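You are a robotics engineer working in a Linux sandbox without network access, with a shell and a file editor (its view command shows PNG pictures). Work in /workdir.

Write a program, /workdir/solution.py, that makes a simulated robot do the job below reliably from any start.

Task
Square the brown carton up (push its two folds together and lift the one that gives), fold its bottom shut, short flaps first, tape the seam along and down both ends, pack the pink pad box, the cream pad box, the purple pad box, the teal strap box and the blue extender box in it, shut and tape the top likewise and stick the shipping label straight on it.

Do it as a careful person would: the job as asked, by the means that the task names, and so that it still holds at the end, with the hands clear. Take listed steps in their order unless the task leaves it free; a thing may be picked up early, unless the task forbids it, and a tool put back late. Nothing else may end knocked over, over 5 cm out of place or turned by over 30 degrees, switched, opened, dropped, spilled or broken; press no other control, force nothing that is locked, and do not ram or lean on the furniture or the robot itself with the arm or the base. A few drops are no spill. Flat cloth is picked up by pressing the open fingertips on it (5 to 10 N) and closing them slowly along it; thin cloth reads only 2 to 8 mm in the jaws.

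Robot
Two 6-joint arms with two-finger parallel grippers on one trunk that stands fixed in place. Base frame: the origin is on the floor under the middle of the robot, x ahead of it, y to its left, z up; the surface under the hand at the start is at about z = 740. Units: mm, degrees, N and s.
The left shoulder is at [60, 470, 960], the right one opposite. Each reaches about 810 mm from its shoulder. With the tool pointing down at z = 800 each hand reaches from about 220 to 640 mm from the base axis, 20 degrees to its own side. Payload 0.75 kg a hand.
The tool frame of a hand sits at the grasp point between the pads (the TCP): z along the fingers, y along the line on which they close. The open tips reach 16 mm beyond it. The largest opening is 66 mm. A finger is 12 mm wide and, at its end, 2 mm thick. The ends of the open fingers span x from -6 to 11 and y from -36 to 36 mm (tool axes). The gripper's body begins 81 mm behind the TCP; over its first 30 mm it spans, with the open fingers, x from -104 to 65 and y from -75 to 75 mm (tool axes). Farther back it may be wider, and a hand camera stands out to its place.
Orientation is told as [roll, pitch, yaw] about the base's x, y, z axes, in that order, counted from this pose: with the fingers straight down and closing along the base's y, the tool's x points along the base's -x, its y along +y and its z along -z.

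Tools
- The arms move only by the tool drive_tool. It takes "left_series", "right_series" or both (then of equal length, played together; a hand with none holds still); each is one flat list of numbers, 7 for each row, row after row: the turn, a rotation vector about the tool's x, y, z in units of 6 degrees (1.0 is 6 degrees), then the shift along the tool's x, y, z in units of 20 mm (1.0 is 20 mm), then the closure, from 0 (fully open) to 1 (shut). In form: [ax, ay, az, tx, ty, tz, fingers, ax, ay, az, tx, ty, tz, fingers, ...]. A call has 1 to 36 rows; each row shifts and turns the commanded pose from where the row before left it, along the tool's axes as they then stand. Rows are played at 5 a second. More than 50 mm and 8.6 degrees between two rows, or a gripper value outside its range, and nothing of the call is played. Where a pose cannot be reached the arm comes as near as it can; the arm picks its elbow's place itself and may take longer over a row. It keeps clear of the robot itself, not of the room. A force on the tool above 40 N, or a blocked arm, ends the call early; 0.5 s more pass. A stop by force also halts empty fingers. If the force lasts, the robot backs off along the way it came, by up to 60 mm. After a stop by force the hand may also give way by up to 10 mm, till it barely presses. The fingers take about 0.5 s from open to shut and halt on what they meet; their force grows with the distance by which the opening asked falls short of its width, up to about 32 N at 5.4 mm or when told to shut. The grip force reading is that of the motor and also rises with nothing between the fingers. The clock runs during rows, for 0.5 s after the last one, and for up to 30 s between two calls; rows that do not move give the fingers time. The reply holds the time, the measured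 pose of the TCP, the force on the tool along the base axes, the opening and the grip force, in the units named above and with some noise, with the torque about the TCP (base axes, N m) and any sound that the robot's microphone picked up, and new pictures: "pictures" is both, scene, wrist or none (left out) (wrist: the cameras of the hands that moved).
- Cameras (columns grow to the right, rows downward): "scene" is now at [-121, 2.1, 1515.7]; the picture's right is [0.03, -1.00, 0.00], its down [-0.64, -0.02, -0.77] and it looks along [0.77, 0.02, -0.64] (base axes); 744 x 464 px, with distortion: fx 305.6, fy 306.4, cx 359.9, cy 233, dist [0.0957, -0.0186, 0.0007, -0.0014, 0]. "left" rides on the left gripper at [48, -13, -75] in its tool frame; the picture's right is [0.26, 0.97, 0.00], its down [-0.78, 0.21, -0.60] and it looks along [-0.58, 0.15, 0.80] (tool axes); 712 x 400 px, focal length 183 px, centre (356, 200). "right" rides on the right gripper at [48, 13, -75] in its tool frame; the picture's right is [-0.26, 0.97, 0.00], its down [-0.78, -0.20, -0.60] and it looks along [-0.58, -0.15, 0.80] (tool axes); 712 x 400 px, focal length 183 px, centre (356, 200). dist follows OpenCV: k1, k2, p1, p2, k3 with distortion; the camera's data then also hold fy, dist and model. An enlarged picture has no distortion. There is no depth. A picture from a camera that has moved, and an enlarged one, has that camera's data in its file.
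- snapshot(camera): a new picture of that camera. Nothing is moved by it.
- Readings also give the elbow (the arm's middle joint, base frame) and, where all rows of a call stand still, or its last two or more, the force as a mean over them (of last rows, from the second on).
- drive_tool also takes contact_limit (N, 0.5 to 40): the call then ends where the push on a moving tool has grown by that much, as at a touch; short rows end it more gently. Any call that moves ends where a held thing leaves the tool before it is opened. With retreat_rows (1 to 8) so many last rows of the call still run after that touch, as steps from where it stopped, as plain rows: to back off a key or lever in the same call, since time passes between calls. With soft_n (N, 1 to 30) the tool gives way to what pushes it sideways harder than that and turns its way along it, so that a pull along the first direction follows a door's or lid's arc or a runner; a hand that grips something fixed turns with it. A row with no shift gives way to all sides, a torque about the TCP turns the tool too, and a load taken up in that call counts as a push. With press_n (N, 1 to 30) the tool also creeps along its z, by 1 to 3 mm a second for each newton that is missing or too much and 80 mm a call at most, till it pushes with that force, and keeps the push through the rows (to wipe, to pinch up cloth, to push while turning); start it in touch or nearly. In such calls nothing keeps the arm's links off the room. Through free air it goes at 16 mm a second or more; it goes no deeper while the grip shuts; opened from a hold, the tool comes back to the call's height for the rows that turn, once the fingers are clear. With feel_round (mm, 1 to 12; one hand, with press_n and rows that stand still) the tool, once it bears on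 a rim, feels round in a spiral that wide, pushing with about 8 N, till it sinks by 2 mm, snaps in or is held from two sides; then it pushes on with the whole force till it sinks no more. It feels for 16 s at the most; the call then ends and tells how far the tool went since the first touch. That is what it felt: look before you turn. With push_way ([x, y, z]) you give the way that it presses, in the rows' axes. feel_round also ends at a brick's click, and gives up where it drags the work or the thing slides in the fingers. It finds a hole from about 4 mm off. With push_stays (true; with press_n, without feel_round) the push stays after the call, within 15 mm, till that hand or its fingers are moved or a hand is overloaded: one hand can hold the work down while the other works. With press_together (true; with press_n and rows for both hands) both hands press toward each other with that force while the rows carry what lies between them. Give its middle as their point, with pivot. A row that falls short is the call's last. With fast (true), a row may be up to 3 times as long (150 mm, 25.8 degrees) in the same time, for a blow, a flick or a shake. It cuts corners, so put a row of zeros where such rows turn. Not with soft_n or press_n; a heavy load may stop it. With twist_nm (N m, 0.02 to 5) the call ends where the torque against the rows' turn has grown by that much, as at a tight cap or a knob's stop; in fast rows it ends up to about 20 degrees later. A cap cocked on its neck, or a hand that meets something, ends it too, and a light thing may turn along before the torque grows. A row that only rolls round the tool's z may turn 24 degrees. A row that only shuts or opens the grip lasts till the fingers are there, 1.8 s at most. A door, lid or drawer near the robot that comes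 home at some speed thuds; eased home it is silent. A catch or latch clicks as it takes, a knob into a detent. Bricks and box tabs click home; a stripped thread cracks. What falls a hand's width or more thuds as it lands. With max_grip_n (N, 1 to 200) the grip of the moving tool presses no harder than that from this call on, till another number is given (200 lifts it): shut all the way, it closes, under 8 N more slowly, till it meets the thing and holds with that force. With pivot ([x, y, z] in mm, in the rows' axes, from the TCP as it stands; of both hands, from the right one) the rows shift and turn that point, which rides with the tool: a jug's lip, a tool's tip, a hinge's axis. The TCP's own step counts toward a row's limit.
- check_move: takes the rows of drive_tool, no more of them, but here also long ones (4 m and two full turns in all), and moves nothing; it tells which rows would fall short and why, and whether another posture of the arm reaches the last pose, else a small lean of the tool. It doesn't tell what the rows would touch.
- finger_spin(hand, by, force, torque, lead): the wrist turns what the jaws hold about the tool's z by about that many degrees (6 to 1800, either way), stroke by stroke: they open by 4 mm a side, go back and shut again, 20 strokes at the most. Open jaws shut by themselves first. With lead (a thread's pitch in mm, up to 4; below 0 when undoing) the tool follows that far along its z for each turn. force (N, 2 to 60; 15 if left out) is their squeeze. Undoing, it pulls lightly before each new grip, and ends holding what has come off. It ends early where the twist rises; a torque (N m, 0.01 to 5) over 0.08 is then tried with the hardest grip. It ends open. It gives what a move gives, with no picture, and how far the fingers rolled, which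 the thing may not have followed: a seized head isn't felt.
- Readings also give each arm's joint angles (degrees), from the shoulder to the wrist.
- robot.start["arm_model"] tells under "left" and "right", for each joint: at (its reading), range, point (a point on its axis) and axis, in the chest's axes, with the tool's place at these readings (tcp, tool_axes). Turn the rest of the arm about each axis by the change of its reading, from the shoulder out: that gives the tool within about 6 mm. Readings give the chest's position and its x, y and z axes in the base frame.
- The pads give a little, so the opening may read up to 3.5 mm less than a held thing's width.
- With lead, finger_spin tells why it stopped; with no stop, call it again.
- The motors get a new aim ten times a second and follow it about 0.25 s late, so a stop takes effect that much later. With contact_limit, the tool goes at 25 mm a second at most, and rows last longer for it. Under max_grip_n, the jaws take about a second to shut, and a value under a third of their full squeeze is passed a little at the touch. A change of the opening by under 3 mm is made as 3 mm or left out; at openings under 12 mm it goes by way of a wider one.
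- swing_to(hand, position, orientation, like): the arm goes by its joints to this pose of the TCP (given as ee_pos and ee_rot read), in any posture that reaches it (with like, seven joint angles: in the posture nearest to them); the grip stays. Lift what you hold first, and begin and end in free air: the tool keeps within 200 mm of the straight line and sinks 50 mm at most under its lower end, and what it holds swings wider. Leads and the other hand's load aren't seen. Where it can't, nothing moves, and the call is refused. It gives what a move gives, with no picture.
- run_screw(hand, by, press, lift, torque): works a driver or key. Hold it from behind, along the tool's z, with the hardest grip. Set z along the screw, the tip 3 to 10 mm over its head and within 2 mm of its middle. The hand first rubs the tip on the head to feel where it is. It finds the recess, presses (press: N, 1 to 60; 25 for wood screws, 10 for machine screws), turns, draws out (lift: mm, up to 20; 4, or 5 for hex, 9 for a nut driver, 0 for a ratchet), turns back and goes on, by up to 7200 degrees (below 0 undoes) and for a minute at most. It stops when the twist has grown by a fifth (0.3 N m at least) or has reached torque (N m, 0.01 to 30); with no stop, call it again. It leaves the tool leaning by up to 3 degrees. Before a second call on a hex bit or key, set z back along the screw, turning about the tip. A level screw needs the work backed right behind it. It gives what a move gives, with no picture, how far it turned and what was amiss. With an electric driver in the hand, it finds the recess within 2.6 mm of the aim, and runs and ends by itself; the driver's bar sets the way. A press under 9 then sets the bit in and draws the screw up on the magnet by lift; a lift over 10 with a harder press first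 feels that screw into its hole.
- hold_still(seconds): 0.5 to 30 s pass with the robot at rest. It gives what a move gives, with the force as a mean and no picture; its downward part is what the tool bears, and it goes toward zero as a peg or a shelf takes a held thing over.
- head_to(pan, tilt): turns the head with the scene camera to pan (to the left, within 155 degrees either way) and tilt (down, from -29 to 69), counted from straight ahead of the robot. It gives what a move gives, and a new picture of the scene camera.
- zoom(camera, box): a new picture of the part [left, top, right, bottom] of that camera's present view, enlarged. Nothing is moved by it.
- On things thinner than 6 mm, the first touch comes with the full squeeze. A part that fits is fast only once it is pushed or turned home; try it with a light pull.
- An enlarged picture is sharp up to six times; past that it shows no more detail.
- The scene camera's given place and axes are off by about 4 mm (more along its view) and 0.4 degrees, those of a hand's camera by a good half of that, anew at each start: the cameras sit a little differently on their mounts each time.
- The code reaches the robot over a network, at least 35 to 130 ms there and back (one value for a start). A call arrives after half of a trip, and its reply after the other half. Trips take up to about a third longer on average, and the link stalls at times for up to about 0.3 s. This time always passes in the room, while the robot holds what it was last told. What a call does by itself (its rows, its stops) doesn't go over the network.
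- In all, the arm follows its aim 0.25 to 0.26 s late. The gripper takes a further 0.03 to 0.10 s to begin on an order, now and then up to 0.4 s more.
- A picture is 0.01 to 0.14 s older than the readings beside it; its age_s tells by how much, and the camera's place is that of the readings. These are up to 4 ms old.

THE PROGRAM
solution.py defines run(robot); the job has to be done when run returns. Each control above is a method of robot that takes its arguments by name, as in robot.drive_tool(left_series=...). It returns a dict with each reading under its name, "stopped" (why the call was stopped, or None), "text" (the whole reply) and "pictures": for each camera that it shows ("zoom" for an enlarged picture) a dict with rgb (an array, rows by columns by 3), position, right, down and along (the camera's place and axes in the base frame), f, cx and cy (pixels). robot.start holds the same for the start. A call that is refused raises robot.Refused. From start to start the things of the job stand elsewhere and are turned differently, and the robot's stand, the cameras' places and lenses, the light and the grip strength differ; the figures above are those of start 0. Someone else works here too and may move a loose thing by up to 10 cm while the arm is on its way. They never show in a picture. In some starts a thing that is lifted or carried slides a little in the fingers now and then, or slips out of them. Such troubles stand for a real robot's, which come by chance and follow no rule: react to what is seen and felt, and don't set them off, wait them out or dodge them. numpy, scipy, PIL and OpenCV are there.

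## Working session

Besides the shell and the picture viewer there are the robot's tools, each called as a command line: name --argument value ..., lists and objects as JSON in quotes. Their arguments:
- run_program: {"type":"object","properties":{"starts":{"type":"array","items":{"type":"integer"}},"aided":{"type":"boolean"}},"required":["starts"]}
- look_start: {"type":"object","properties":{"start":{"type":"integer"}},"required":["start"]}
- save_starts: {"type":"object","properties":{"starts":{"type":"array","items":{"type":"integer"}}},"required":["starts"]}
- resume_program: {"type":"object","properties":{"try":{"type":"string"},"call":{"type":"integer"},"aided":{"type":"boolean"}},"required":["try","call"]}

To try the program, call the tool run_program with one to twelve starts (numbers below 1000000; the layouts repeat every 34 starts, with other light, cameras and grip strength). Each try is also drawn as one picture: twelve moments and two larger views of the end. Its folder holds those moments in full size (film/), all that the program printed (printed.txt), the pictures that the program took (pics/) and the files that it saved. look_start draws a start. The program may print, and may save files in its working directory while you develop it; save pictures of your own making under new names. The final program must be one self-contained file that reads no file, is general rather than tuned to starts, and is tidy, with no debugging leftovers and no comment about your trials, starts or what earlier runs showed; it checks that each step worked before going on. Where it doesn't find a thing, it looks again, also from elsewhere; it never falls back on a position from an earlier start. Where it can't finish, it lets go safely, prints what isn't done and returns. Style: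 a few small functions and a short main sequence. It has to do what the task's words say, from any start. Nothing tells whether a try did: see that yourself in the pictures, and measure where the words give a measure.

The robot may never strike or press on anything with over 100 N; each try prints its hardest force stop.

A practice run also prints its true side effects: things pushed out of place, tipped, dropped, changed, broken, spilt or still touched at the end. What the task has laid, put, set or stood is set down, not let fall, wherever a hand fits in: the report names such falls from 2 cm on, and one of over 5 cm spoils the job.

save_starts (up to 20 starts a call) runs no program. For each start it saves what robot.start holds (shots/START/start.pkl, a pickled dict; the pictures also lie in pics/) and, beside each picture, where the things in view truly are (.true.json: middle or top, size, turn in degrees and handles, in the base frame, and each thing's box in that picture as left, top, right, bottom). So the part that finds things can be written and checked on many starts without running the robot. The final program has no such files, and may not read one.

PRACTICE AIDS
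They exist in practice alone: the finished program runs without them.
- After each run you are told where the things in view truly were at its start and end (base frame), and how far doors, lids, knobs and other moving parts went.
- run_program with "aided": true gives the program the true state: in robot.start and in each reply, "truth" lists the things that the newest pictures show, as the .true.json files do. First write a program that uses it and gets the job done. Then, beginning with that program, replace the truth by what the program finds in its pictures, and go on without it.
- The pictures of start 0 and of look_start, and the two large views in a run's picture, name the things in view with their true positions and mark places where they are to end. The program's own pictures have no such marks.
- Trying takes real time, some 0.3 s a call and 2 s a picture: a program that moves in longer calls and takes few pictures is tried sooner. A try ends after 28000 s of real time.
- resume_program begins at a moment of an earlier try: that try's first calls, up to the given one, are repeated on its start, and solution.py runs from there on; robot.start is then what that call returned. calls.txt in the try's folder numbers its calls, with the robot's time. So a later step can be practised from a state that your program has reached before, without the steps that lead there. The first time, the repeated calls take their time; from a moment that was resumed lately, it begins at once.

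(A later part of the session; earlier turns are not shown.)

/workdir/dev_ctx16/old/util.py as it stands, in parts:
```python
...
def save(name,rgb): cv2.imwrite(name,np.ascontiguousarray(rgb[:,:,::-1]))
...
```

run_program --starts '[137,138,139,140,141,142,143,144,146,147,148,150]'

```text
start 137: the program ran to its end; ended at 1280 s after 908 calls; force stops 1, the hardest at 40 N; side effects: none; picture: runs/108_start137/film.png
truly, at the start (base frame, mm): brown carton middle [406.0, 25.0, 742.0], turned -87.0 degrees; pink pad box middle [510.0, 334.0, 767.0], turned 0.0 degrees; brown carton inside top [361.0, 23.0, 828.0], turned -87.0 degrees; cream pad box middle [365.0, 339.0, 767.0], turned -5.0 degrees; purple pad box middle [553.0, 247.0, 767.0], turned -2.0 degrees; teal strap box middle [430.0, 251.0, 764.0], turned 1.0 degrees; blue extender box middle [318.0, 254.0, 764.0], turned -6.0 degrees; shipping label middle [678.0, -259.0, 815.0], turned -103.0 degrees; goods board middle [439.0, 293.0, 744.0], turned -92.0 degrees; brown carton left wall middle [404.0, 60.0, 749.0], turned to 2.0 degrees (shut 90.0, open 0.0); brown carton left bottom flap middle [314.0, 55.0, 749.0], turned to 0.0 degrees (shut 90.0, open 0.0); brown carton left top flap middle [493.0, 65.0, 749.0], turned to 0.0 degrees (shut 90.0, open 0.0); brown carton back bottom flap middle [322.0, -150.0, 752.0], turned to 0.0 degrees (shut 90.0, open 0.0); brown carton front bottom flap middle [312.0, 20.0, 742.0], turned to 0.0 degrees (shut 90.0, open 0.0); brown carton back wall middle [415.0, -144.0, 752.0], turned to 178.0 degrees (shut 90.0, open 0.0); brown carton front top flap middle [499.0, 30.0, 742.0], turned to 0.0 degrees (shut 90.0, open 0.0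)
truly, at the end (base frame, mm): brown carton middle [468.0, -138.0, 792.0], turned -67.0 degrees; shipping label middle [347.0, -184.0, 845.0], turned 22.0 degrees; brown carton back top flap middle [345.0, -183.0, 843.0], turned to 90.0 degrees (shut 90.0, open 0.0); brown carton right top flap middle [418.0, -240.0, 839.0], turned to 89.9 degrees (shut 90.0, open 0.0); brown carton back wall middle [305.0, -199.0, 792.0], turned to 88.0 degrees (shut 90.0, open 0.0); brown carton right wall middle [434.0, -281.0, 792.0], turned to 92.0 degrees (shut 90.0, open 0.0); red tape gun middle [434.0, -373.0, 769.0], turned 4.0 degrees; brown carton front top flap middle [428.0, -154.0, 843.0], turned to 90.2 degrees (shut 90.0, open 0.0); brown carton left top flap middle [354.0, -97.0, 839.0], turned to 89.9 degrees (shut 90.0, open 0.0); goods board middle [439.0, 293.0, 744.0], turned -92.0 degrees
truly, parts that move: brown carton left wall turns from 90 (shut) to 0 (open) degrees: 2 at the start, 2 to 135 on the way, 92 at the end; brown carton left bottom flap turns from 90 (shut) to 0 (open) degrees: 0 at the start, 0 to 97.8 on the way, 89.7 at the end; brown carton left top flap turns from 90 (shut) to 0 (open) degrees: 0 at the start, -0.8 to 94.5 on the way, 89.9 at the end; brown carton back bottom flap turns from 90 (shut) to 0 (open) degrees: 0 at the start, 0 to 90.3 on the way, 90 at the end; brown carton front bottom flap turns from 90 (shut) to 0 (open) degrees: 0 at the start, 0 to 90.3 on the way, 90 at the end; brown carton back wall turns from 90 (shut) to 0 (open) degrees: 178 at the start, 45 to 178 on the way, 88 at the end; brown carton front top flap turns from 90 (shut) to 0 (open) degrees: 0 at the start, 0 to 90.3 on the way, 90.2 at the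 end; brown carton back top flap turns from 90 (shut) to 0 (open) degrees: 0 at the start, -0.4 to 90.3 on the way, 90 at the end

start 138: the program ran to its end; ended at 1208 s after 843 calls; force stops 0; side effects: none; picture: runs/108_start138/film.png
truly, at the start (base frame, mm): brown carton middle [398.0, -154.0, 742.0], turned -100.0 degrees; pink pad box middle [493.0, 170.0, 767.0], turned 2.0 degrees; brown carton inside top [354.0, -146.0, 828.0], turned -100.0 degrees; cream pad box middle [348.0, 169.0, 767.0], turned -3.0 degrees; purple pad box middle [538.0, 84.0, 767.0], turned 0.0 degrees; teal strap box middle [415.0, 83.0, 764.0], turned 3.0 degrees; blue extender box middle [303.0, 83.0, 764.0], turned -4.0 degrees; shipping label middle [582.0, -370.0, 815.0], turned -97.0 degrees; brown carton back top flap middle [460.0, -338.0, 752.0], turned to 0.0 degrees (shut 90.0, open 0.0); brown carton back wall middle [368.0, -321.0, 752.0], turned to 178.0 degrees (shut 90.0, open 0.0); label feeder middle [608.0, -373.0, 777.0], turned -97.0 degrees; brown carton front top flap middle [491.0, -171.0, 742.0], turned to 0.0 degrees (shut 90.0, open 0.0); goods board middle [423.0, 126.0, 744.0], turned -90.0 degrees; brown carton left top flap middle [493.0, -135.0, 749.0], turned to 0.0 degrees (shut 90.0, open 0.0); brown carton back bottom flap middle [276.0, -304.0, 752.0], turned to 0.0 degrees (shut 90.0, open 0.0); brown carton left wall middle [405.0, -119.0, 749.0], turned to 2.0 degrees (shut 90.0, open 0.0)
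truly, at the end (base frame, mm): brown carton middle [416.0, -224.0, 792.0], turned -81.0 degrees; shipping label middle [285.0, -241.0, 845.0], turned 9.0 degrees; brown carton right top flap middle [344.0, -314.0, 839.0], turned to 89.9 degrees (shut 90.0, open 0.0); brown carton back top flap middle [287.0, -242.0, 843.0], turned to 90.0 degrees (shut 90.0, open 0.0); brown carton right wall middle [350.0, -357.0, 792.0], turned to 91.2 degrees (shut 90.0, open 0.0); brown carton front top flap middle [373.0, -232.0, 843.0], turned to 90.2 degrees (shut 90.0, open 0.0); brown carton back wall middle [244.0, -249.0, 792.0], turned to 88.8 degrees (shut 90.0, open 0.0); brown carton left top flap middle [316.0, -159.0, 839.0], turned to 89.9 degrees (shut 90.0, open 0.0); brown carton left wall middle [310.0, -117.0, 792.0], turned to 91.2 degrees (shut 90.0, open 0.0); red tape gun middle [373.0, -612.0, 769.0], turned 6.0 degrees
truly, parts that move: brown carton back top flap turns from 90 (shut) to 0 (open) degrees: 0 at the start, -0.6 to 90.3 on the way, 90 at the end; brown carton back wall turns from 90 (shut) to 0 (open) degrees: 178 at the start, 45 to 178 on the way, 88.8 at the end; brown carton front top flap turns from 90 (shut) to 0 (open) degrees: 0 at the start, -0.3 to 90.3 on the way, 90.2 at the end; brown carton left top flap turns from 90 (shut) to 0 (open) degrees: 0 at the start, -2 to 90 on the way, 89.9 at the end; brown carton back bottom flap turns from 90 (shut) to 0 (open) degrees: 0 at the start, 0 to 90.3 on the way, 90 at the end; brown carton left wall turns from 90 (shut) to 0 (open) degrees: 2 at the start, 2 to 135 on the way, 91.2 at the end; brown carton front bottom flap turns from 90 (shut) to 0 (open) degrees: 0 at the start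, -0.1 to 90.3 on the way, 90 at the end; brown carton right bottom flap turns from 90 (shut) to 0 (open) degrees: -0 at the start, -0 to 101.2 on the way, 89.7 at the end

start 139: the program ran to its end; ended at 1305 s after 892 calls; force stops 1, the hardest at 40 N; side effects: none; picture: runs/108_start139/film.png
truly, at the start (base frame, mm): pink pad box middle [565.0, 223.0, 767.0], turned 2.0 degrees; brown carton inside top [430.0, -92.0, 828.0], turned -83.0 degrees; cream pad box middle [420.0, 223.0, 767.0], turned -3.0 degrees; purple pad box middle [610.0, 137.0, 767.0], turned 0.0 degrees; teal strap box middle [487.0, 137.0, 764.0], turned 3.0 degrees; blue extender box middle [375.0, 137.0, 764.0], turned -4.0 degrees; shipping label middle [682.0, -334.0, 815.0], turned -95.0 degrees; brown carton front bottom flap middle [381.0, -98.0, 742.0], turned to 0.0 degrees (shut 90.0, open 0.0); brown carton left bottom flap middle [380.0, -63.0, 749.0], turned to 0.0 degrees (shut 90.0, open 0.0); brown carton back bottom flap middle [403.0, -267.0, 752.0], turned to 0.0 degrees (shut 90.0, open 0.0); brown carton left wall middle [470.0, -51.0, 749.0], turned to 2.0 degrees (shut 90.0, open 0.0); brown carton back wall middle [496.0, -255.0, 752.0], turned to 178.0 degrees (shut 90.0, open 0.0); brown carton left top flap middle [559.0, -40.0, 749.0], turned to 0.0 degrees (shut 90.0, open 0.0); brown carton front top flap middle [567.0, -74.0, 742.0], turned to 0.0 degrees (shut 90.0, open 0.0); brown carton back top flap middle [589.0, -243.0, 752.0], turned to 0.0 degrees (shut 90.0, open 0.0)
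truly, at the end (base frame, mm): brown carton middle [479.0, -176.0, 792.0], turned -73.0 degrees; shipping label middle [352.0, -210.0, 845.0], turned 16.0 degrees; brown carton back top flap middle [352.0, -208.0, 843.0], turned to 90.1 degrees (shut 90.0, open 0.0); brown carton right top flap middle [419.0, -273.0, 839.0], turned to 89.8 degrees (shut 90.0, open 0.0); brown carton back wall middle [311.0, -221.0, 792.0], turned to 88.0 degrees (shut 90.0, open 0.0); brown carton right wall middle [430.0, -315.0, 792.0], turned to 92.0 degrees (shut 90.0, open 0.0); brown carton front top flap middle [437.0, -189.0, 843.0], turned to 90.1 degrees (shut 90.0, open 0.0); brown carton left top flap middle [371.0, -124.0, 839.0], turned to 89.8 degrees (shut 90.0, open 0.0)
truly, parts that move: brown carton front bottom flap turns from 90 (shut) to 0 (open) degrees: 0 at the start, 0 to 90.3 on the way, 90 at the end; brown carton left bottom flap turns from 90 (shut) to 0 (open) degrees: 0 at the start, 0 to 99.8 on the way, 89.7 at the end; brown carton back bottom flap turns from 90 (shut) to 0 (open) degrees: 0 at the start, 0 to 90.3 on the way, 90 at the end; brown carton left wall turns from 90 (shut) to 0 (open) degrees: 2 at the start, 2 to 135 on the way, 92 at the end; brown carton back wall turns from 90 (shut) to 0 (open) degrees: 178 at the start, 45 to 178 on the way, 88 at the end; brown carton left top flap turns from 90 (shut) to 0 (open) degrees: 0 at the start, 0 to 98.4 on the way, 89.8 at the end; brown carton front top flap turns from 90 (shut) to 0 (open) degrees: 0 at the start, -0.4 to 90.3 on the way, 90.1 at the end; brown carton back top flap turns from 90 (shut) to 0 (open) degrees: 0 at the start, -0.4 to 90.3 on the way, 90.1 at the end
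pack: the purple is not seen in its place

start 140: the program ran to its end; ended at 1366 s after 955 calls; force stops 0; side effects: order label is still touched; picture: runs/108_start140/film.png
truly, at the start (base frame, mm): pink pad box middle [419.0, 142.0, 767.0], turned 179.0 degrees; brown carton inside top [400.0, -78.0, 828.0], turned -79.0 degrees; cream pad box middle [563.0, 134.0, 767.0], turned 173.0 degrees; purple pad box middle [379.0, 231.0, 767.0], turned 176.0 degrees; teal strap box middle [502.0, 223.0, 764.0], turned 179.0 degrees; blue extender box middle [613.0, 217.0, 764.0], turned 172.0 degrees; shipping label middle [688.0, -292.0, 815.0], turned -105.0 degrees; brown carton left bottom flap middle [349.0, -52.0, 749.0], turned to 0.0 degrees (shut 90.0, open 0.0); brown carton front bottom flap middle [352.0, -88.0, 742.0], turned to 0.0 degrees (shut 90.0, open 0.0); brown carton left wall middle [437.0, -35.0, 749.0], turned to 2.0 degrees (shut 90.0, open 0.0); brown carton back bottom flap middle [384.0, -254.0, 752.0], turned to 0.0 degrees (shut 90.0, open 0.0); brown carton back wall middle [476.0, -237.0, 752.0], turned to 178.0 degrees (shut 90.0, open 0.0); brown carton left top flap middle [525.0, -18.0, 749.0], turned to 0.0 degrees (shut 90.0, open 0.0); brown carton front top flap middle [536.0, -52.0, 742.0], turned to 0.0 degrees (shut 90.0, open 0.0); brown carton back top flap middle [568.0, -219.0, 752.0], turned to 0.0 degrees (shut 90.0, open 0.0); goods board middle [491.0, 181.0, 744.0], turned 86.0 degrees
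truly, at the end (base frame, mm): brown carton middle [481.0, -177.0, 792.0], turned -74.0 degrees; shipping label middle [220.0, -434.0, 1054.0], turned 22.0 degrees; brown carton back top flap middle [354.0, -208.0, 843.0], turned to 90.1 degrees (shut 90.0, open 0.0); brown carton right top flap middle [420.0, -274.0, 839.0], turned to 89.9 degrees (shut 90.0, open 0.0); brown carton back wall middle [313.0, -220.0, 792.0], turned to 88.0 degrees (shut 90.0, open 0.0); brown carton right wall middle [431.0, -316.0, 792.0], turned to 92.0 degrees (shut 90.0, open 0.0); brown carton front top flap middle [440.0, -189.0, 843.0], turned to 90.2 degrees (shut 90.0, open 0.0); brown carton left top flap middle [373.0, -123.0, 839.0], turned to 89.9 degrees (shut 90.0, open 0.0); red tape gun middle [440.0, -469.0, 769.0], turned 20.0 degrees
truly, parts that move: brown carton left bottom flap turns from 90 (shut) to 0 (open) degrees: 0 at the start, 0 to 96.1 on the way, 89.7 at the end; brown carton front bottom flap turns from 90 (shut) to 0 (open) degrees: 0 at the start, 0 to 90.3 on the way, 90 at the end; brown carton left wall turns from 90 (shut) to 0 (open) degrees: 2 at the start, 2 to 135 on the way, 92 at the end; brown carton back bottom flap turns from 90 (shut) to 0 (open) degrees: 0 at the start, 0 to 90.3 on the way, 90 at the end; brown carton back wall turns from 90 (shut) to 0 (open) degrees: 178 at the start, 45 to 178 on the way, 88 at the end; brown carton left top flap turns from 90 (shut) to 0 (open) degrees: 0 at the start, -0.7 to 95.6 on the way, 89.9 at the end; brown carton front top flap turns from 90 (shut) to 0 (open) degrees: 0 at the start, -0.3 to 90.3 on the way, 90.2 at the end; brown carton back top flap turns from 90 (shut) to 0 (open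) degrees: 0 at the start, -2.1 to 90.3 on the way, 90.1 at the end
stick_label: a move was cut short: stopped in row 5 (right hand): the held thing left the tool; the commanded pose is now the measured one
stick_label: the label was not found
stick_label: the label was not found
stick_label: the label was not found
stick_label: the label was not found
Stopped, as stick_label did not work. Not done: stick_label, press_label, return_gun

start 141: the program ran to its end; ended at 1264 s after 865 calls; force stops 0; side effects: none; picture: runs/108_start141/film.png
truly, at the start (base frame, mm): brown carton middle [427.0, -69.0, 742.0], turned -77.0 degrees; pink pad box middle [396.0, 121.0, 767.0], turned -177.0 degrees; brown carton inside top [383.0, -79.0, 828.0], turned -77.0 degrees; cream pad box middle [541.0, 123.0, 767.0], turned 178.0 degrees; purple pad box middle [350.0, 206.0, 767.0], turned -179.0 degrees; teal strap box middle [473.0, 208.0, 764.0], turned -176.0 degrees; blue extender box middle [584.0, 210.0, 764.0], turned 177.0 degrees; shipping label middle [717.0, -289.0, 815.0], turned -70.0 degrees; brown carton front bottom flap middle [335.0, -90.0, 742.0], turned to 0.0 degrees (shut 90.0, open 0.0); brown carton left bottom flap middle [331.0, -55.0, 749.0], turned to 0.0 degrees (shut 90.0, open 0.0); brown carton back bottom flap middle [372.0, -256.0, 752.0], turned to 0.0 degrees (shut 90.0, open 0.0); brown carton left wall middle [419.0, -35.0, 749.0], turned to 2.0 degrees (shut 90.0, open 0.0); brown carton back wall middle [464.0, -235.0, 752.0], turned to 178.0 degrees (shut 90.0, open 0.0); goods board middle [465.0, 165.0, 744.0], turned 91.0 degrees; brown carton left top flap middle [507.0, -15.0, 749.0], turned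 to 0.0 degrees (shut 90.0, open 0.0); brown carton front top flap middle [518.0, -49.0, 742.0], turned to 0.0 degrees (shut 90.0, open 0.0)
truly, at the end (base frame, mm): brown carton middle [478.0, -171.0, 792.0], turned -72.0 degrees; shipping label middle [353.0, -210.0, 845.0], turned 18.0 degrees; brown carton back top flap middle [352.0, -207.0, 843.0], turned to 90.0 degrees (shut 90.0, open 0.0); brown carton right top flap middle [420.0, -270.0, 839.0], turned to 89.9 degrees (shut 90.0, open 0.0); brown carton back wall middle [311.0, -220.0, 792.0], turned to 88.1 degrees (shut 90.0, open 0.0); brown carton right wall middle [432.0, -312.0, 792.0], turned to 91.9 degrees (shut 90.0, open 0.0); brown carton front top flap middle [437.0, -185.0, 843.0], turned to 90.2 degrees (shut 90.0, open 0.0); brown carton left top flap middle [368.0, -121.0, 839.0], turned to 89.9 degrees (shut 90.0, open 0.0); red tape gun middle [475.0, -505.0, 769.0], turned 23.0 degrees
truly, parts that move: brown carton front bottom flap turns from 90 (shut) to 0 (open) degrees: 0 at the start, 0 to 90.3 on the way, 90 at the end; brown carton left bottom flap turns from 90 (shut) to 0 (open) degrees: 0 at the start, 0 to 93.5 on the way, 89.7 at the end; brown carton back bottom flap turns from 90 (shut) to 0 (open) degrees: 0 at the start, 0 to 90.3 on the way, 90 at the end; brown carton left wall turns from 90 (shut) to 0 (open) degrees: 2 at the start, 2 to 135 on the way, 91.9 at the end; brown carton back wall turns from 90 (shut) to 0 (open) degrees: 178 at the start, 45 to 178 on the way, 88.1 at the end; brown carton left top flap turns from 90 (shut) to 0 (open) degrees: 0 at the start, -3.5 to 92.7 on the way, 89.9 at the end; brown carton front top flap turns from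 90 (shut) to 0 (open) degrees: 0 at the start, -1 to 90.3 on the way, 90.2 at the end; brown carton back top flap turns from 90 (shut) to 0 (open) degrees: 0 at the start, -0.5 to 90.3 on the way, 90 at the end

start 142: the program ran to its end; ended at 1666 s after 1192 calls; force stops 5, the hardest at 40 N; side effects: none; picture: runs/108_start142/film.png
truly, at the start (base frame, mm): pink pad box middle [493.0, 284.0, 767.0], turned 3.0 degrees; brown carton inside top [375.0, -65.0, 828.0], turned -90.0 degrees; cream pad box middle [348.0, 282.0, 767.0], turned -3.0 degrees; purple pad box middle [538.0, 198.0, 767.0], turned 0.0 degrees; teal strap box middle [415.0, 197.0, 764.0], turned 3.0 degrees; blue extender box middle [303.0, 196.0, 764.0], turned -4.0 degrees; shipping label middle [654.0, -275.0, 815.0], turned -90.0 degrees; brown carton left bottom flap middle [330.0, -30.0, 749.0], turned to 0.0 degrees (shut 90.0, open 0.0); brown carton front bottom flap middle [326.0, -65.0, 742.0], turned to 0.0 degrees (shut 90.0, open 0.0); brown carton left wall middle [420.0, -30.0, 749.0], turned to 2.0 degrees (shut 90.0, open 0.0); brown carton left top flap middle [510.0, -30.0, 749.0], turned to 0.0 degrees (shut 90.0, open 0.0); brown carton back bottom flap middle [326.0, -235.0, 752.0], turned to 0.0 degrees (shut 90.0, open 0.0); brown carton front top flap middle [514.0, -65.0, 742.0], turned to 0.0 degrees (shut 90.0, open 0.0); brown carton back wall middle [420.0, -235.0, 752.0], turned to 178.0 degrees (shut 90.0, open 0.0); brown carton back top flap middle [514.0, -235.0, 752.0], turned to 0.0 degrees (shut 90.0, open 0.0); goods board middle [423.0, 240.0, 744.0], turned -90.0 degrees
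truly, at the end (base frame, mm): brown carton middle [474.0, -191.0, 792.0], turned -69.0 degrees; shipping label middle [355.0, -235.0, 845.0], turned 21.0 degrees; brown carton back top flap middle [350.0, -233.0, 843.0], turned to 90.0 degrees (shut 90.0, open 0.0); brown carton right top flap middle [422.0, -292.0, 839.0], turned to 89.9 degrees (shut 90.0, open 0.0); brown carton back wall middle [310.0, -249.0, 792.0], turned to 88.1 degrees (shut 90.0, open 0.0); brown carton right wall middle [436.0, -333.0, 792.0], turned to 91.9 degrees (shut 90.0, open 0.0); brown carton front top flap middle [434.0, -207.0, 843.0], turned to 90.1 degrees (shut 90.0, open 0.0); brown carton left top flap middle [362.0, -147.0, 839.0], turned to 89.8 degrees (shut 90.0, open 0.0); red tape gun middle [441.0, -454.0, 769.0], turned 10.0 degrees; goods board middle [423.0, 240.0, 744.0], turned -90.0 degrees; brown carton left wall middle [347.0, -106.0, 792.0], turned to 91.9 degrees (shut 90.0, open 0.0)
truly, parts that move: brown carton left bottom flap turns from 90 (shut) to 0 (open) degrees: 0 at the start, 0 to 101.6 on the way, 89.7 at the end; brown carton front bottom flap turns from 90 (shut) to 0 (open) degrees: 0 at the start, 0 to 90.3 on the way, 90 at the end; brown carton left wall turns from 90 (shut) to 0 (open) degrees: 2 at the start, 2 to 135 on the way, 91.9 at the end; brown carton left top flap turns from 90 (shut) to 0 (open) degrees: 0 at the start, -2.1 to 96.6 on the way, 89.8 at the end; brown carton back bottom flap turns from 90 (shut) to 0 (open) degrees: 0 at the start, 0 to 90.3 on the way, 90 at the end; brown carton front top flap turns from 90 (shut) to 0 (open) degrees: 0 at the start, -1.1 to 90.3 on the way, 90.1 at the end; brown carton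 back wall turns from 90 (shut) to 0 (open) degrees: 178 at the start, 45 to 178 on the way, 88.1 at the end; brown carton back top flap turns from 90 (shut) to 0 (open) degrees: 0 at the start, -1.8 to 90.3 on the way, 90 at the end
tape_seam: the tape does not take
close: the tape does not stick all along

start 143: the program ran to its end; ended at 1266 s after 891 calls; force stops 0; side effects: none; picture: runs/108_start143/film.png
truly, at the start (base frame, mm): brown carton middle [419.0, -148.0, 742.0], turned -81.0 degrees; pink pad box middle [538.0, 214.0, 767.0], turned 22.0 degrees; brown carton inside top [375.0, -155.0, 828.0], turned -81.0 degrees; cream pad box middle [402.0, 165.0, 767.0], turned 17.0 degrees; purple pad box middle [610.0, 148.0, 767.0], turned 20.0 degrees; teal strap box middle [494.0, 107.0, 764.0], turned 23.0 degrees; blue extender box middle [389.0, 69.0, 764.0], turned 16.0 degrees; shipping label middle [661.0, -323.0, 815.0], turned -85.0 degrees; brown carton left wall middle [413.0, -114.0, 749.0], turned to 2.0 degrees (shut 90.0, open 0.0); brown carton left bottom flap middle [325.0, -127.0, 749.0], turned to 0.0 degrees (shut 90.0, open 0.0); brown carton front bottom flap middle [326.0, -163.0, 742.0], turned to 0.0 degrees (shut 90.0, open 0.0); brown carton left top flap middle [502.0, -100.0, 749.0], turned to 0.0 degrees (shut 90.0, open 0.0); brown carton back wall middle [445.0, -316.0, 752.0], turned to 178.0 degrees (shut 90.0, open 0.0); brown carton front top flap middle [511.0, -134.0, 742.0], turned to 0.0 degrees (shut 90.0, open 0.0); brown carton back bottom flap middle [352.0, -331.0, 752.0], turned to 0.0 degrees (shut 90.0, open 0.0); brown carton back top flap middle [538.0, -302.0, 752.0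], turned to 0.0 degrees (shut 90.0, open 0.0)
truly, at the end (base frame, mm): brown carton middle [429.0, -246.0, 792.0], turned -68.0 degrees; shipping label middle [308.0, -292.0, 845.0], turned 22.0 degrees; brown carton back top flap middle [306.0, -290.0, 843.0], turned to 90.0 degrees (shut 90.0, open 0.0); brown carton right top flap middle [379.0, -349.0, 839.0], turned to 89.8 degrees (shut 90.0, open 0.0); brown carton back wall middle [266.0, -306.0, 792.0], turned to 88.0 degrees (shut 90.0, open 0.0); brown carton front top flap middle [389.0, -263.0, 843.0], turned to 90.1 degrees (shut 90.0, open 0.0); brown carton left top flap middle [317.0, -204.0, 839.0], turned to 89.8 degrees (shut 90.0, open 0.0); brown carton right wall middle [393.0, -389.0, 792.0], turned to 92.0 degrees (shut 90.0, open 0.0); brown carton left wall middle [302.0, -163.0, 792.0], turned to 92.0 degrees (shut 90.0, open 0.0); red tape gun middle [447.0, -552.0, 769.0], turned -3.0 degrees
truly, parts that move: brown carton left wall turns from 90 (shut) to 0 (open) degrees: 2 at the start, 2 to 135 on the way, 92 at the end; brown carton left bottom flap turns from 90 (shut) to 0 (open) degrees: 0 at the start, 0 to 102.6 on the way, 89.7 at the end; brown carton front bottom flap turns from 90 (shut) to 0 (open) degrees: 0 at the start, 0 to 90.3 on the way, 90 at the end; brown carton left top flap turns from 90 (shut) to 0 (open) degrees: 0 at the start, 0 to 98 on the way, 89.8 at the end; brown carton back wall turns from 90 (shut) to 0 (open) degrees: 178 at the start, 45 to 178 on the way, 88 at the end; brown carton front top flap turns from 90 (shut) to 0 (open) degrees: 0 at the start, -0.2 to 90.3 on the way, 90.1 at the end; brown carton back bottom flap turns from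 90 (shut) to 0 (open) degrees: 0 at the start, 0 to 90.3 on the way, 90 at the end; brown carton back top flap turns from 90 (shut) to 0 (open) degrees: 0 at the start, -0.8 to 90.3 on the way, 90 at the end

start 144: the program ran to its end; ended at 1306 s after 944 calls; force stops 2, the hardest at 45 N; side effects: none; picture: runs/108_start144/film.png
truly, at the start (base frame, mm): pink pad box middle [608.0, 380.0, 767.0], turned 1.0 degrees; brown carton inside top [440.0, 35.0, 828.0], turned -109.0 degrees; cream pad box middle [463.0, 382.0, 767.0], turned -4.0 degrees; purple pad box middle [652.0, 293.0, 767.0], turned -1.0 degrees; teal strap box middle [529.0, 295.0, 764.0], turned 2.0 degrees; blue extender box middle [417.0, 296.0, 764.0], turned -5.0 degrees; shipping label middle [662.0, -172.0, 815.0], turned -84.0 degrees; brown carton back bottom flap middle [338.0, -109.0, 752.0], turned to 0.0 degrees (shut 90.0, open 0.0); brown carton front bottom flap middle [394.0, 51.0, 742.0], turned to 0.0 degrees (shut 90.0, open 0.0); brown carton left bottom flap middle [409.0, 83.0, 749.0], turned to 0.0 degrees (shut 90.0, open 0.0); brown carton back wall middle [426.0, -140.0, 752.0], turned to 178.0 degrees (shut 90.0, open 0.0); brown carton left wall middle [494.0, 54.0, 749.0], turned to 2.0 degrees (shut 90.0, open 0.0); goods board middle [538.0, 338.0, 744.0], turned -91.0 degrees; brown carton back top flap middle [515.0, -171.0, 752.0], turned to 0.0 degrees (shut 90.0, open 0.0); brown carton front top flap middle [571.0, -11.0, 742.0], turned to 0.0 degrees (shut 90.0, open 0.0); brown carton left top flap middle [579.0, 24.0, 749.0], turned to 0.0 degrees (shut 90.0, open 0.0)
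truly, at the end (base frame, mm): brown carton middle [448.0, -217.0, 792.0], turned -75.0 degrees; shipping label middle [324.0, -248.0, 845.0], turned 15.0 degrees; brown carton back top flap middle [321.0, -249.0, 843.0], turned to 90.0 degrees (shut 90.0, open 0.0); brown carton right top flap middle [385.0, -315.0, 839.0], turned to 89.9 degrees (shut 90.0, open 0.0); brown carton back wall middle [280.0, -260.0, 792.0], turned to 89.2 degrees (shut 90.0, open 0.0); brown carton right wall middle [395.0, -356.0, 792.0], turned to 90.8 degrees (shut 90.0, open 0.0); brown carton front top flap middle [406.0, -229.0, 843.0], turned to 90.2 degrees (shut 90.0, open 0.0); brown carton left top flap middle [343.0, -163.0, 839.0], turned to 89.9 degrees (shut 90.0, open 0.0); brown carton left wall middle [332.0, -121.0, 792.0], turned to 90.8 degrees (shut 90.0, open 0.0)
truly, parts that move: brown carton back bottom flap turns from 90 (shut) to 0 (open) degrees: 0 at the start, 0 to 90.3 on the way, 90 at the end; brown carton front bottom flap turns from 90 (shut) to 0 (open) degrees: 0 at the start, 0 to 90.3 on the way, 90 at the end; brown carton left bottom flap turns from 90 (shut) to 0 (open) degrees: 0 at the start, 0 to 95.2 on the way, 89.7 at the end; brown carton back wall turns from 90 (shut) to 0 (open) degrees: 178 at the start, 45 to 178 on the way, 89.2 at the end; brown carton left wall turns from 90 (shut) to 0 (open) degrees: 2 at the start, 2 to 135 on the way, 90.8 at the end; brown carton back top flap turns from 90 (shut) to 0 (open) degrees: 0 at the start, -0.4 to 90.3 on the way, 90 at the end; brown carton front top flap turns from 90 (shut) to 0 (open) degrees: 0 at the start, -0.1 to 90.3 on the way, 90.2 at the end; brown carton left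 top flap turns from 90 (shut) to 0 (open) degrees: 0 at the start, -2.1 to 94.9 on the way, 89.9 at the end
square_up: the carton does not stay square
square_up: a move was cut short: stopped in row 10 (left hand): the force on the tool passed its limit at 40 N (the readings are from after the stop); the commanded pose is now the measured one
close: a move was cut short: stopped (right hand): the force on the tool passed its limit at 45 N (the readings are from after the stop); the commanded pose is now the measured one

start 146: the program ran to its end; ended at 1437 s after 1009 calls; force stops 1, the hardest at 40 N; side effects: none; picture: runs/108_start146/film.png
truly, at the start (base frame, mm): pink pad box middle [565.0, 173.0, 767.0], turned 2.0 degrees; brown carton inside top [425.0, -165.0, 828.0], turned -90.0 degrees; cream pad box middle [420.0, 173.0, 767.0], turned -3.0 degrees; purple pad box middle [610.0, 87.0, 767.0], turned 0.0 degrees; teal strap box middle [487.0, 87.0, 764.0], turned 3.0 degrees; blue extender box middle [375.0, 87.0, 764.0], turned -4.0 degrees; shipping label middle [704.0, -375.0, 815.0], turned -90.0 degrees; brown carton left bottom flap middle [380.0, -130.0, 749.0], turned to 0.0 degrees (shut 90.0, open 0.0); brown carton front bottom flap middle [376.0, -165.0, 742.0], turned to 0.0 degrees (shut 90.0, open 0.0); goods board middle [495.0, 130.0, 744.0], turned -90.0 degrees; brown carton left wall middle [470.0, -130.0, 749.0], turned to 2.0 degrees (shut 90.0, open 0.0); brown carton back bottom flap middle [376.0, -335.0, 752.0], turned to 0.0 degrees (shut 90.0, open 0.0); brown carton back wall middle [470.0, -335.0, 752.0], turned to 178.0 degrees (shut 90.0, open 0.0); brown carton left top flap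 middle [560.0, -130.0, 749.0], turned to 0.0 degrees (shut 90.0, open 0.0); brown carton front top flap middle [564.0, -165.0, 742.0], turned to 0.0 degrees (shut 90.0, open 0.0); brown carton back top flap middle [564.0, -335.0, 752.0], turned to 0.0 degrees (shut 90.0, open 0.0)
truly, at the end (base frame, mm): brown carton middle [472.0, -214.0, 792.0], turned -79.0 degrees; shipping label middle [343.0, -235.0, 845.0], turned 11.0 degrees; brown carton back top flap middle [344.0, -239.0, 843.0], turned to 90.0 degrees (shut 90.0, open 0.0); brown carton right top flap middle [401.0, -308.0, 839.0], turned to 89.9 degrees (shut 90.0, open 0.0); brown carton back wall middle [301.0, -247.0, 792.0], turned to 90.6 degrees (shut 90.0, open 0.0); brown carton right wall middle [409.0, -350.0, 792.0], turned to 89.4 degrees (shut 90.0, open 0.0); brown carton front top flap middle [429.0, -222.0, 843.0], turned to 90.2 degrees (shut 90.0, open 0.0); brown carton left top flap middle [372.0, -153.0, 839.0], turned to 89.9 degrees (shut 90.0, open 0.0); brown carton left wall middle [364.0, -111.0, 792.0], turned to 89.4 degrees (shut 90.0, open 0.0)
truly, parts that move: brown carton left bottom flap turns from 90 (shut) to 0 (open) degrees: 0 at the start, 0 to 97.1 on the way, 89.7 at the end; brown carton front bottom flap turns from 90 (shut) to 0 (open) degrees: 0 at the start, 0 to 90.3 on the way, 90 at the end; brown carton left wall turns from 90 (shut) to 0 (open) degrees: 2 at the start, 2 to 135 on the way, 89.4 at the end; brown carton back bottom flap turns from 90 (shut) to 0 (open) degrees: 0 at the start, 0 to 90.3 on the way, 90 at the end; brown carton back wall turns from 90 (shut) to 0 (open) degrees: 178 at the start, 45 to 178 on the way, 90.6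 at the end; brown carton left top flap turns from 90 (shut) to 0 (open) degrees: 0 at the start, -3.7 to 98.1 on the way, 89.9 at the end; brown carton front top flap turns from 90 (shut) to 0 (open) degrees: 0 at the start, -19.3 to 90.3 on the way, 90.2 at the end; brown carton back top flap turns from 90 (shut) to 0 (open) degrees: 0 at the start, -13.4 to 90.3 on the way, 90 at the end
close: a move was cut short: stopped in row 12 (right hand): the force on the tool passed its limit at 40 N (the readings are from after the stop); the commanded pose is now the measured one
close: the carton has strayed

start 147: the program ran to its end; ended at 1550 s after 1094 calls; force stops 0; side effects: none; picture: runs/108_start147/film.png
truly, at the start (base frame, mm): brown carton middle [483.0, 12.0, 742.0], turned -86.0 degrees; pink pad box middle [565.0, 323.0, 767.0], turned 2.0 degrees; brown carton inside top [439.0, 9.0, 828.0], turned -86.0 degrees; cream pad box middle [420.0, 323.0, 767.0], turned -3.0 degrees; purple pad box middle [610.0, 237.0, 767.0], turned 0.0 degrees; teal strap box middle [487.0, 237.0, 764.0], turned 3.0 degrees; blue extender box middle [375.0, 237.0, 764.0], turned -4.0 degrees; shipping label middle [680.0, -203.0, 815.0], turned -104.0 degrees; brown carton front bottom flap middle [389.0, 6.0, 742.0], turned to 0.0 degrees (shut 90.0, open 0.0); brown carton left bottom flap middle [391.0, 41.0, 749.0], turned to 0.0 degrees (shut 90.0, open 0.0); brown carton back bottom flap middle [400.0, -163.0, 752.0], turned to 0.0 degrees (shut 90.0, open 0.0); brown carton left wall middle [481.0, 47.0, 749.0], turned to 2.0 degrees (shut 90.0, open 0.0); brown carton back wall middle [494.0, -158.0, 752.0], turned to 178.0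 degrees (shut 90.0, open 0.0); goods board middle [495.0, 280.0, 744.0], turned -90.0 degrees; brown carton left top flap middle [571.0, 53.0, 749.0], turned to 0.0 degrees (shut 90.0, open 0.0); brown carton front top flap middle [577.0, 18.0, 742.0], turned to 0.0 degrees (shut 90.0, open 0.0)
truly, at the end (base frame, mm): brown carton middle [473.0, -186.0, 792.0], turned -76.0 degrees; shipping label middle [347.0, -214.0, 845.0], turned 14.0 degrees; brown carton back top flap middle [345.0, -213.0, 843.0], turned to 90.0 degrees (shut 90.0, open 0.0); brown carton right top flap middle [409.0, -280.0, 839.0], turned to 89.9 degrees (shut 90.0, open 0.0); brown carton back wall middle [304.0, -223.0, 792.0], turned to 88.0 degrees (shut 90.0, open 0.0); brown carton right wall middle [419.0, -323.0, 792.0], turned to 92.0 degrees (shut 90.0, open 0.0); brown carton front top flap middle [431.0, -197.0, 843.0], turned to 90.2 degrees (shut 90.0, open 0.0); brown carton left top flap middle [367.0, -129.0, 839.0], turned to 89.9 degrees (shut 90.0, open 0.0)
truly, parts that move: brown carton front bottom flap turns from 90 (shut) to 0 (open) degrees: 0 at the start, 0 to 90.3 on the way, 90 at the end; brown carton left bottom flap turns from 90 (shut) to 0 (open) degrees: 0 at the start, 0 to 93.9 on the way, 89.7 at the end; brown carton back bottom flap turns from 90 (shut) to 0 (open) degrees: 0 at the start, 0 to 90.3 on the way, 90 at the end; brown carton left wall turns from 90 (shut) to 0 (open) degrees: 2 at the start, 2 to 135 on the way, 92 at the end; brown carton back wall turns from 90 (shut) to 0 (open) degrees: 178 at the start, 45 to 178 on the way, 88 at the end; brown carton left top flap turns from 90 (shut) to 0 (open) degrees: 0 at the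 start, -3.8 to 96.6 on the way, 89.9 at the end; brown carton front top flap turns from 90 (shut) to 0 (open) degrees: 0 at the start, -0.8 to 90.3 on the way, 90.2 at the end; brown carton right bottom flap turns from 90 (shut) to 0 (open) degrees: -0 at the start, -0 to 102.7 on the way, 89.7 at the end
close: the tape does not stick all along
pack: the pink is not seen in its place

start 148: the program ran to its end; ended at 1207 s after 866 calls; force stops 0; side effects: none; picture: runs/108_start148/film.png
truly, at the start (base frame, mm): pink pad box middle [537.0, 268.0, 767.0], turned 22.0 degrees; brown carton inside top [365.0, -80.0, 828.0], turned -81.0 degrees; cream pad box middle [401.0, 219.0, 767.0], turned 17.0 degrees; purple pad box middle [609.0, 202.0, 767.0], turned 20.0 degrees; teal strap box middle [493.0, 161.0, 764.0], turned 23.0 degrees; blue extender box middle [388.0, 123.0, 764.0], turned 16.0 degrees; shipping label middle [685.0, -276.0, 815.0], turned -90.0 degrees; brown carton left bottom flap middle [315.0, -52.0, 749.0], turned to 0.0 degrees (shut 90.0, open 0.0); brown carton front bottom flap middle [316.0, -88.0, 742.0], turned to 0.0 degrees (shut 90.0, open 0.0); brown carton left wall middle [404.0, -39.0, 749.0], turned to 2.0 degrees (shut 90.0, open 0.0); brown carton back bottom flap middle [342.0, -256.0, 752.0], turned to 0.0 degrees (shut 90.0, open 0.0); brown carton left top flap middle [492.0, -25.0, 749.0], turned to 0.0 degrees (shut 90.0, open 0.0); brown carton front top flap middle [502.0, -59.0, 742.0], turned to 0.0 degrees (shut 90.0, open 0.0); brown carton back wall middle [435.0, -241.0, 752.0], turned to 178.0 degrees (shut 90.0, open 0.0); brown carton back top flap middle [528.0,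 -227.0, 752.0], turned to 0.0 degrees (shut 90.0, open 0.0); goods board middle [486.0, 204.0, 744.0], turned -70.0 degrees
truly, at the end (base frame, mm): brown carton middle [481.0, -181.0, 792.0], turned -73.0 degrees; shipping label middle [356.0, -212.0, 845.0], turned 16.0 degrees; brown carton back top flap middle [354.0, -213.0, 843.0], turned to 90.0 degrees (shut 90.0, open 0.0); brown carton right top flap middle [421.0, -279.0, 839.0], turned to 89.9 degrees (shut 90.0, open 0.0); brown carton back wall middle [313.0, -226.0, 792.0], turned to 88.0 degrees (shut 90.0, open 0.0); brown carton right wall middle [432.0, -320.0, 792.0], turned to 92.0 degrees (shut 90.0, open 0.0); brown carton front top flap middle [439.0, -194.0, 843.0], turned to 90.2 degrees (shut 90.0, open 0.0); brown carton left top flap middle [372.0, -129.0, 839.0], turned to 89.9 degrees (shut 90.0, open 0.0); red tape gun middle [454.0, -495.0, 769.0], turned 3.0 degrees
truly, parts that move: brown carton left bottom flap turns from 90 (shut) to 0 (open) degrees: 0 at the start, 0 to 95 on the way, 89.7 at the end; brown carton front bottom flap turns from 90 (shut) to 0 (open) degrees: 0 at the start, 0 to 90.3 on the way, 90 at the end; brown carton left wall turns from 90 (shut) to 0 (open) degrees: 2 at the start, 2 to 135 on the way, 92 at the end; brown carton back bottom flap turns from 90 (shut) to 0 (open) degrees: 0 at the start, 0 to 90.3 on the way, 90 at the end; brown carton left top flap turns from 90 (shut) to 0 (open) degrees: 0 at the start, -0.8 to 91.1 on the way, 89.9 at the end; brown carton front top flap turns from 90 (shut) to 0 (open) degrees: 0 at the start, -0.8 to 90.3 on the way, 90.2 at the end; brown carton back wall turns from 90 (shut) to 0 (open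) degrees: 178 at the start, 45 to 178 on the way, 88 at the end; brown carton back top flap turns from 90 (shut) to 0 (open) degrees: 0 at the start, -0.1 to 90.3 on the way, 90 at the end

start 150: the program ran to its end; ended at 1432 s after 1034 calls; force stops 0; side effects: none; picture: runs/108_start150/film.png
truly, at the start (base frame, mm): brown carton middle [396.0, 6.0, 742.0], turned -76.0 degrees; pink pad box middle [515.0, 323.0, 767.0], turned 2.0 degrees; brown carton inside top [352.0, -5.0, 828.0], turned -76.0 degrees; cream pad box middle [370.0, 323.0, 767.0], turned -3.0 degrees; purple pad box middle [560.0, 237.0, 767.0], turned 0.0 degrees; teal strap box middle [437.0, 237.0, 764.0], turned 3.0 degrees; blue extender box middle [325.0, 237.0, 764.0], turned -4.0 degrees; shipping label middle [693.0, -231.0, 815.0], turned -97.0 degrees; brown carton front bottom flap middle [304.0, -16.0, 742.0], turned to 0.0 degrees (shut 90.0, open 0.0); brown carton left bottom flap middle [300.0, 19.0, 749.0], turned to 0.0 degrees (shut 90.0, open 0.0); brown carton back bottom flap middle [345.0, -182.0, 752.0], turned to 0.0 degrees (shut 90.0, open 0.0); brown carton left wall middle [387.0, 40.0, 749.0], turned to 2.0 degrees (shut 90.0, open 0.0); brown carton back wall middle [436.0, -159.0, 752.0], turned to 178.0 degrees (shut 90.0, open 0.0); brown carton left top flap middle [475.0, 61.0, 749.0], turned to 0.0 degrees (shut 90.0, open 0.0); brown carton front top flap middle [487.0, 28.0, 742.0], turned to 0.0 degrees (shut 90.0, open 0.0); brown carton back top flap middle [527.0, -137.0, 752.0], turned to 0.0 degrees (shut 90.0, open 0.0)
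truly, at the end (base frame, mm): brown carton middle [480.0, -177.0, 792.0], turned -73.0 degrees; shipping label middle [356.0, -212.0, 845.0], turned 17.0 degrees; brown carton back top flap middle [354.0, -210.0, 843.0], turned to 90.1 degrees (shut 90.0, open 0.0); brown carton right top flap middle [422.0, -274.0, 839.0], turned to 89.9 degrees (shut 90.0, open 0.0); brown carton back wall middle [313.0, -223.0, 792.0], turned to 88.0 degrees (shut 90.0, open 0.0); brown carton right wall middle [433.0, -316.0, 792.0], turned to 92.0 degrees (shut 90.0, open 0.0); brown carton front top flap middle [439.0, -190.0, 843.0], turned to 90.2 degrees (shut 90.0, open 0.0); brown carton left top flap middle [372.0, -125.0, 839.0], turned to 89.9 degrees (shut 90.0, open 0.0); red tape gun middle [443.0, -415.0, 769.0], turned 22.0 degrees; goods board middle [444.0, 288.0, 744.0], turned -88.0 degrees
truly, parts that move: brown carton front bottom flap turns from 90 (shut) to 0 (open) degrees: 0 at the start, 0 to 90.3 on the way, 90 at the end; brown carton left bottom flap turns from 90 (shut) to 0 (open) degrees: 0 at the start, 0 to 93 on the way, 89.7 at the end; brown carton back bottom flap turns from 90 (shut) to 0 (open) degrees: 0 at the start, 0 to 90.3 on the way, 90 at the end; brown carton left wall turns from 90 (shut) to 0 (open) degrees: 2 at the start, 2 to 135 on the way, 92 at the end; brown carton back wall turns from 90 (shut) to 0 (open) degrees: 178 at the start, 45 to 178 on the way, 88 at the end; brown carton left top flap turns from 90 (shut) to 0 (open) degrees: 0 at the start, -1.1 to 94 on the way, 89.9 at the end; brown carton front top flap turns from 90 (shut) to 0 (open) degrees: 0 at the start, -0.3 to 90.3 on the way, 90.2 at the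 end; brown carton back top flap turns from 90 (shut) to 0 (open) degrees: 0 at the start, -0.4 to 90.3 on the way, 90.1 at the end
square_up: the carton has not opened
square_up: the carton has not opened
square_up: the carton has not opened
```

```bash
cd /workdir && ls runs/108_start140/film | tr '\n' ' '; cat > dev/ends.py <<'EOF'
"""ends.py RUN: one row per start from the program's own pictures: bottom seam, left, right end; carton before the top is shut; top seam, left, right; label."""
import sys,glob,os,json,numpy as np
from PIL import Image,ImageDraw
rows=[]
for r in sorted(glob.glob(f'/workdir/runs/{sys.argv[1]}_start*')):
    if len(sys.argv)>2 and r.split('start')[-1] not in sys.argv[2:]: continue
    fs=sorted(glob.glob(r+'/pics/*.png'),key=lambda f:int(os.path.basename(f).split('_')[0])); kind=[f.split('_')[-1][:-4] for f in fs]
    checks=[i for i in range(1,len(fs)-1) if kind[i-1:i+2]==['zoom','left','right']]
    gaps=[i for i,j in zip(checks,checks[1:]+[None]) if j is None or sum(k=='right' for k in kind[i+2:j])>=9]
    tiles=[]
    for i in gaps[-2:]: tiles+=[Image.open(fs[i-1])]+[Image.open(f).crop((196,40,516,300)) for f in fs[i:i+2]]
    tiles.append(Image.open(fs[-2]))
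    row=Image.new('RGB',(7*200,135))
    for k,t in enumerate(tiles): row.paste(t.resize((200,135)),(200*k,0))
    ImageDraw.Draw(row).text((2,2),r.split('start')[-1],fill='yellow'); rows.append(np.array(row))
Image.fromarray(np.vstack(rows)).save('/workdir/view/a.png')
EOF
python3 dev/ends.py 108
```

```text
00_0s.png 01_43s.png 02_89s.png 03_134s.png 04_209s.png 05_328s.png 06_502s.png 07_651s.png 08_803s.png 09_939s.png 10_1155s.png 11_1366s.png 
```

View /workdir/view/a.png

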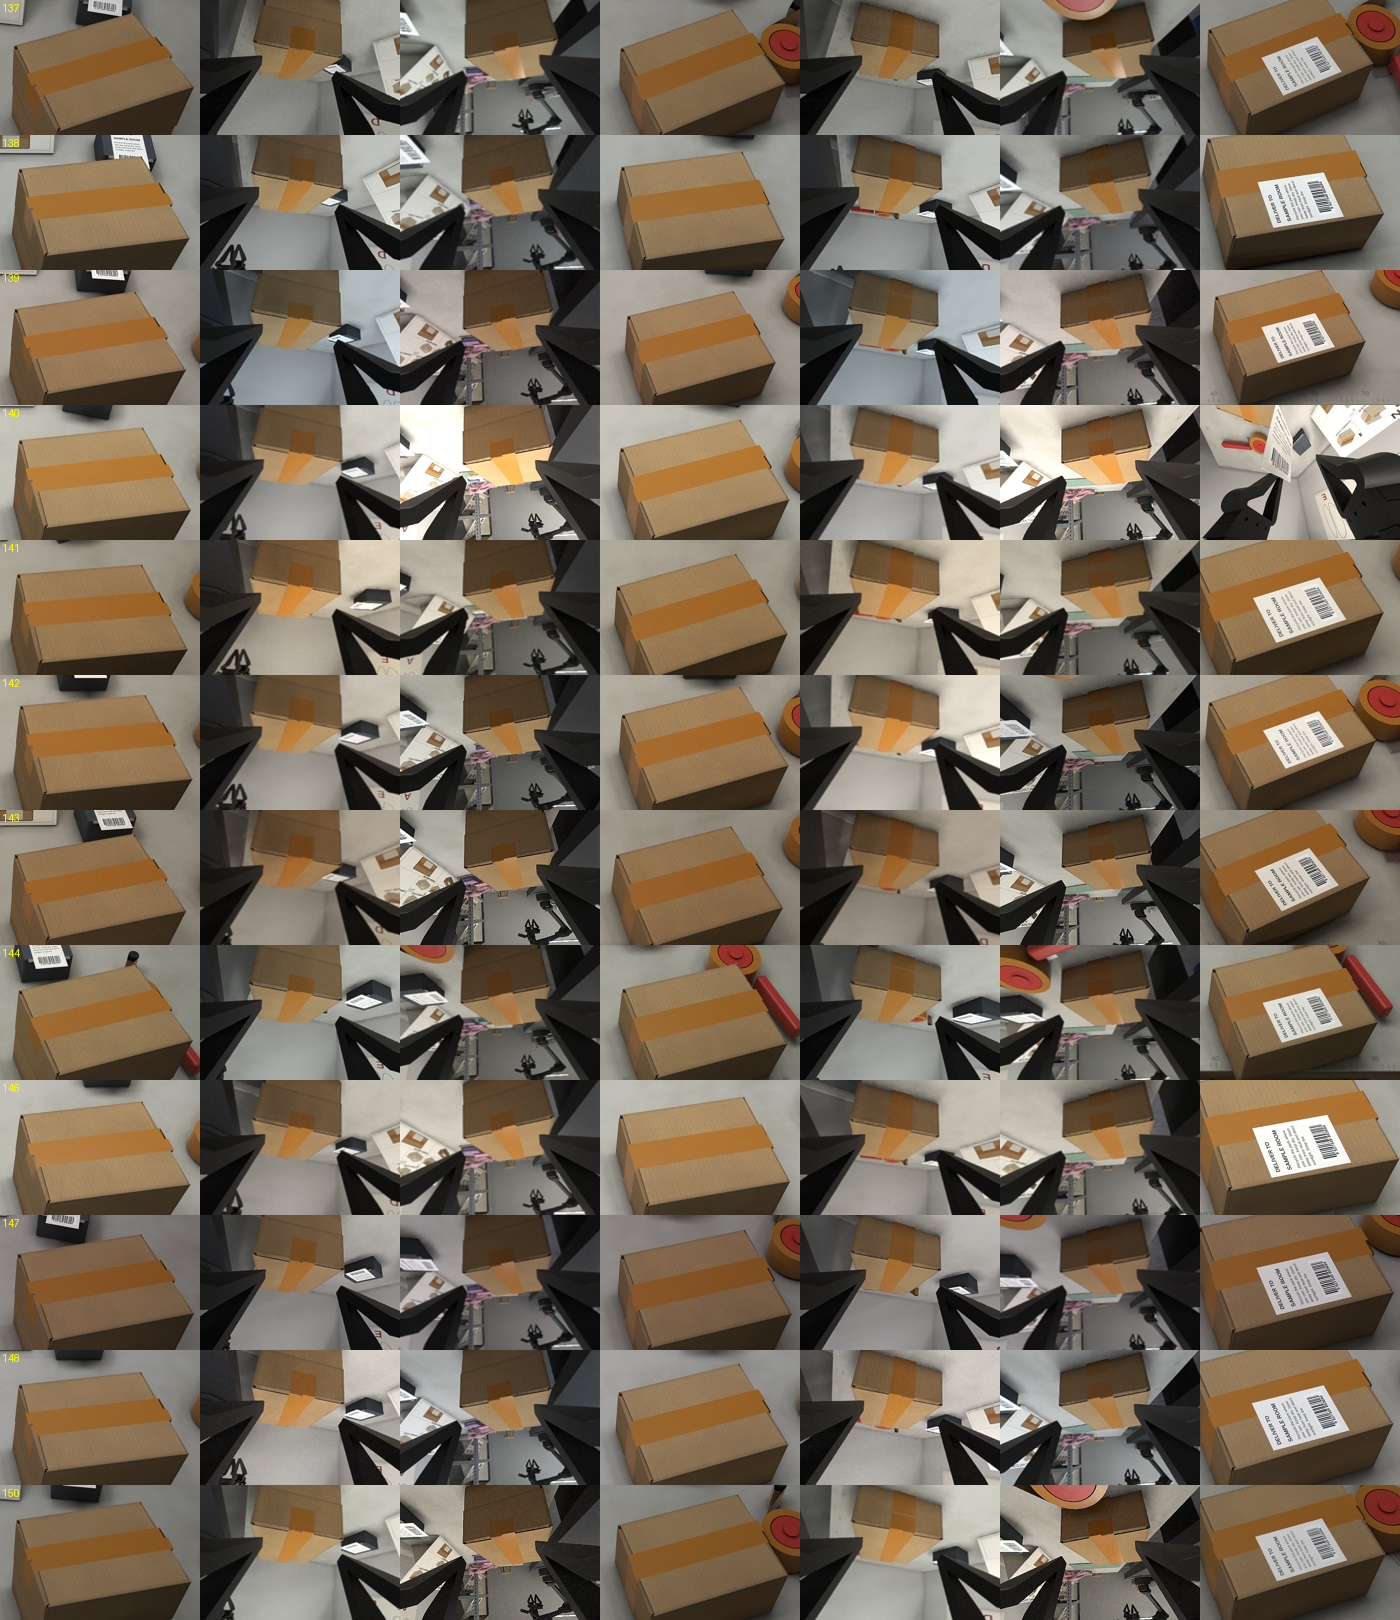

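```bash
cd /workdir && for n in 140 144 146 142; do echo == $n; grep -v "drive_tool$\|swing_to$\|zoom$\|snapshot$\|hold_still$\|head_to$" runs/108_start$n/calls.txt | cut -c1-150 | head -8; done; cat > /tmp/p.py <<'EOF'
exec(open('/workdir/dev/off.py').read())
r='108_start140'
L=[l.split() for l in open(f'/workdir/runs/{r}/calls.txt')]
print(' '.join(f"{l[0]}:{l[3][:2]}" for l in L[825:880]))
EOF
python3 /tmp/p.py
```

```text
== 140
== 144
== 146
== 142
826:dr 827:dr 828:dr 829:dr 830:dr 831:dr 832:dr 833:dr 834:dr 835:sw 836:dr 837:sw 838:sw 839:sw 840:zo 841:zo 842:zo 843:sw 844:sn 845:sw 846:sw 847:sw 848:sn 849:sw 850:sw 851:sw 852:sw 853:sn 854:sw 855:sw 856:sw 857:sn 858:sw 859:dr 860:dr 861:dr 862:dr 863:dr 864:dr 865:dr 866:dr 867:sw 868:sw 869:zo 870:zo 871:zo 872:sw 873:sn 874:sw 875:sw 876:sw 877:sn 878:sw 879:sw 880:sw
```

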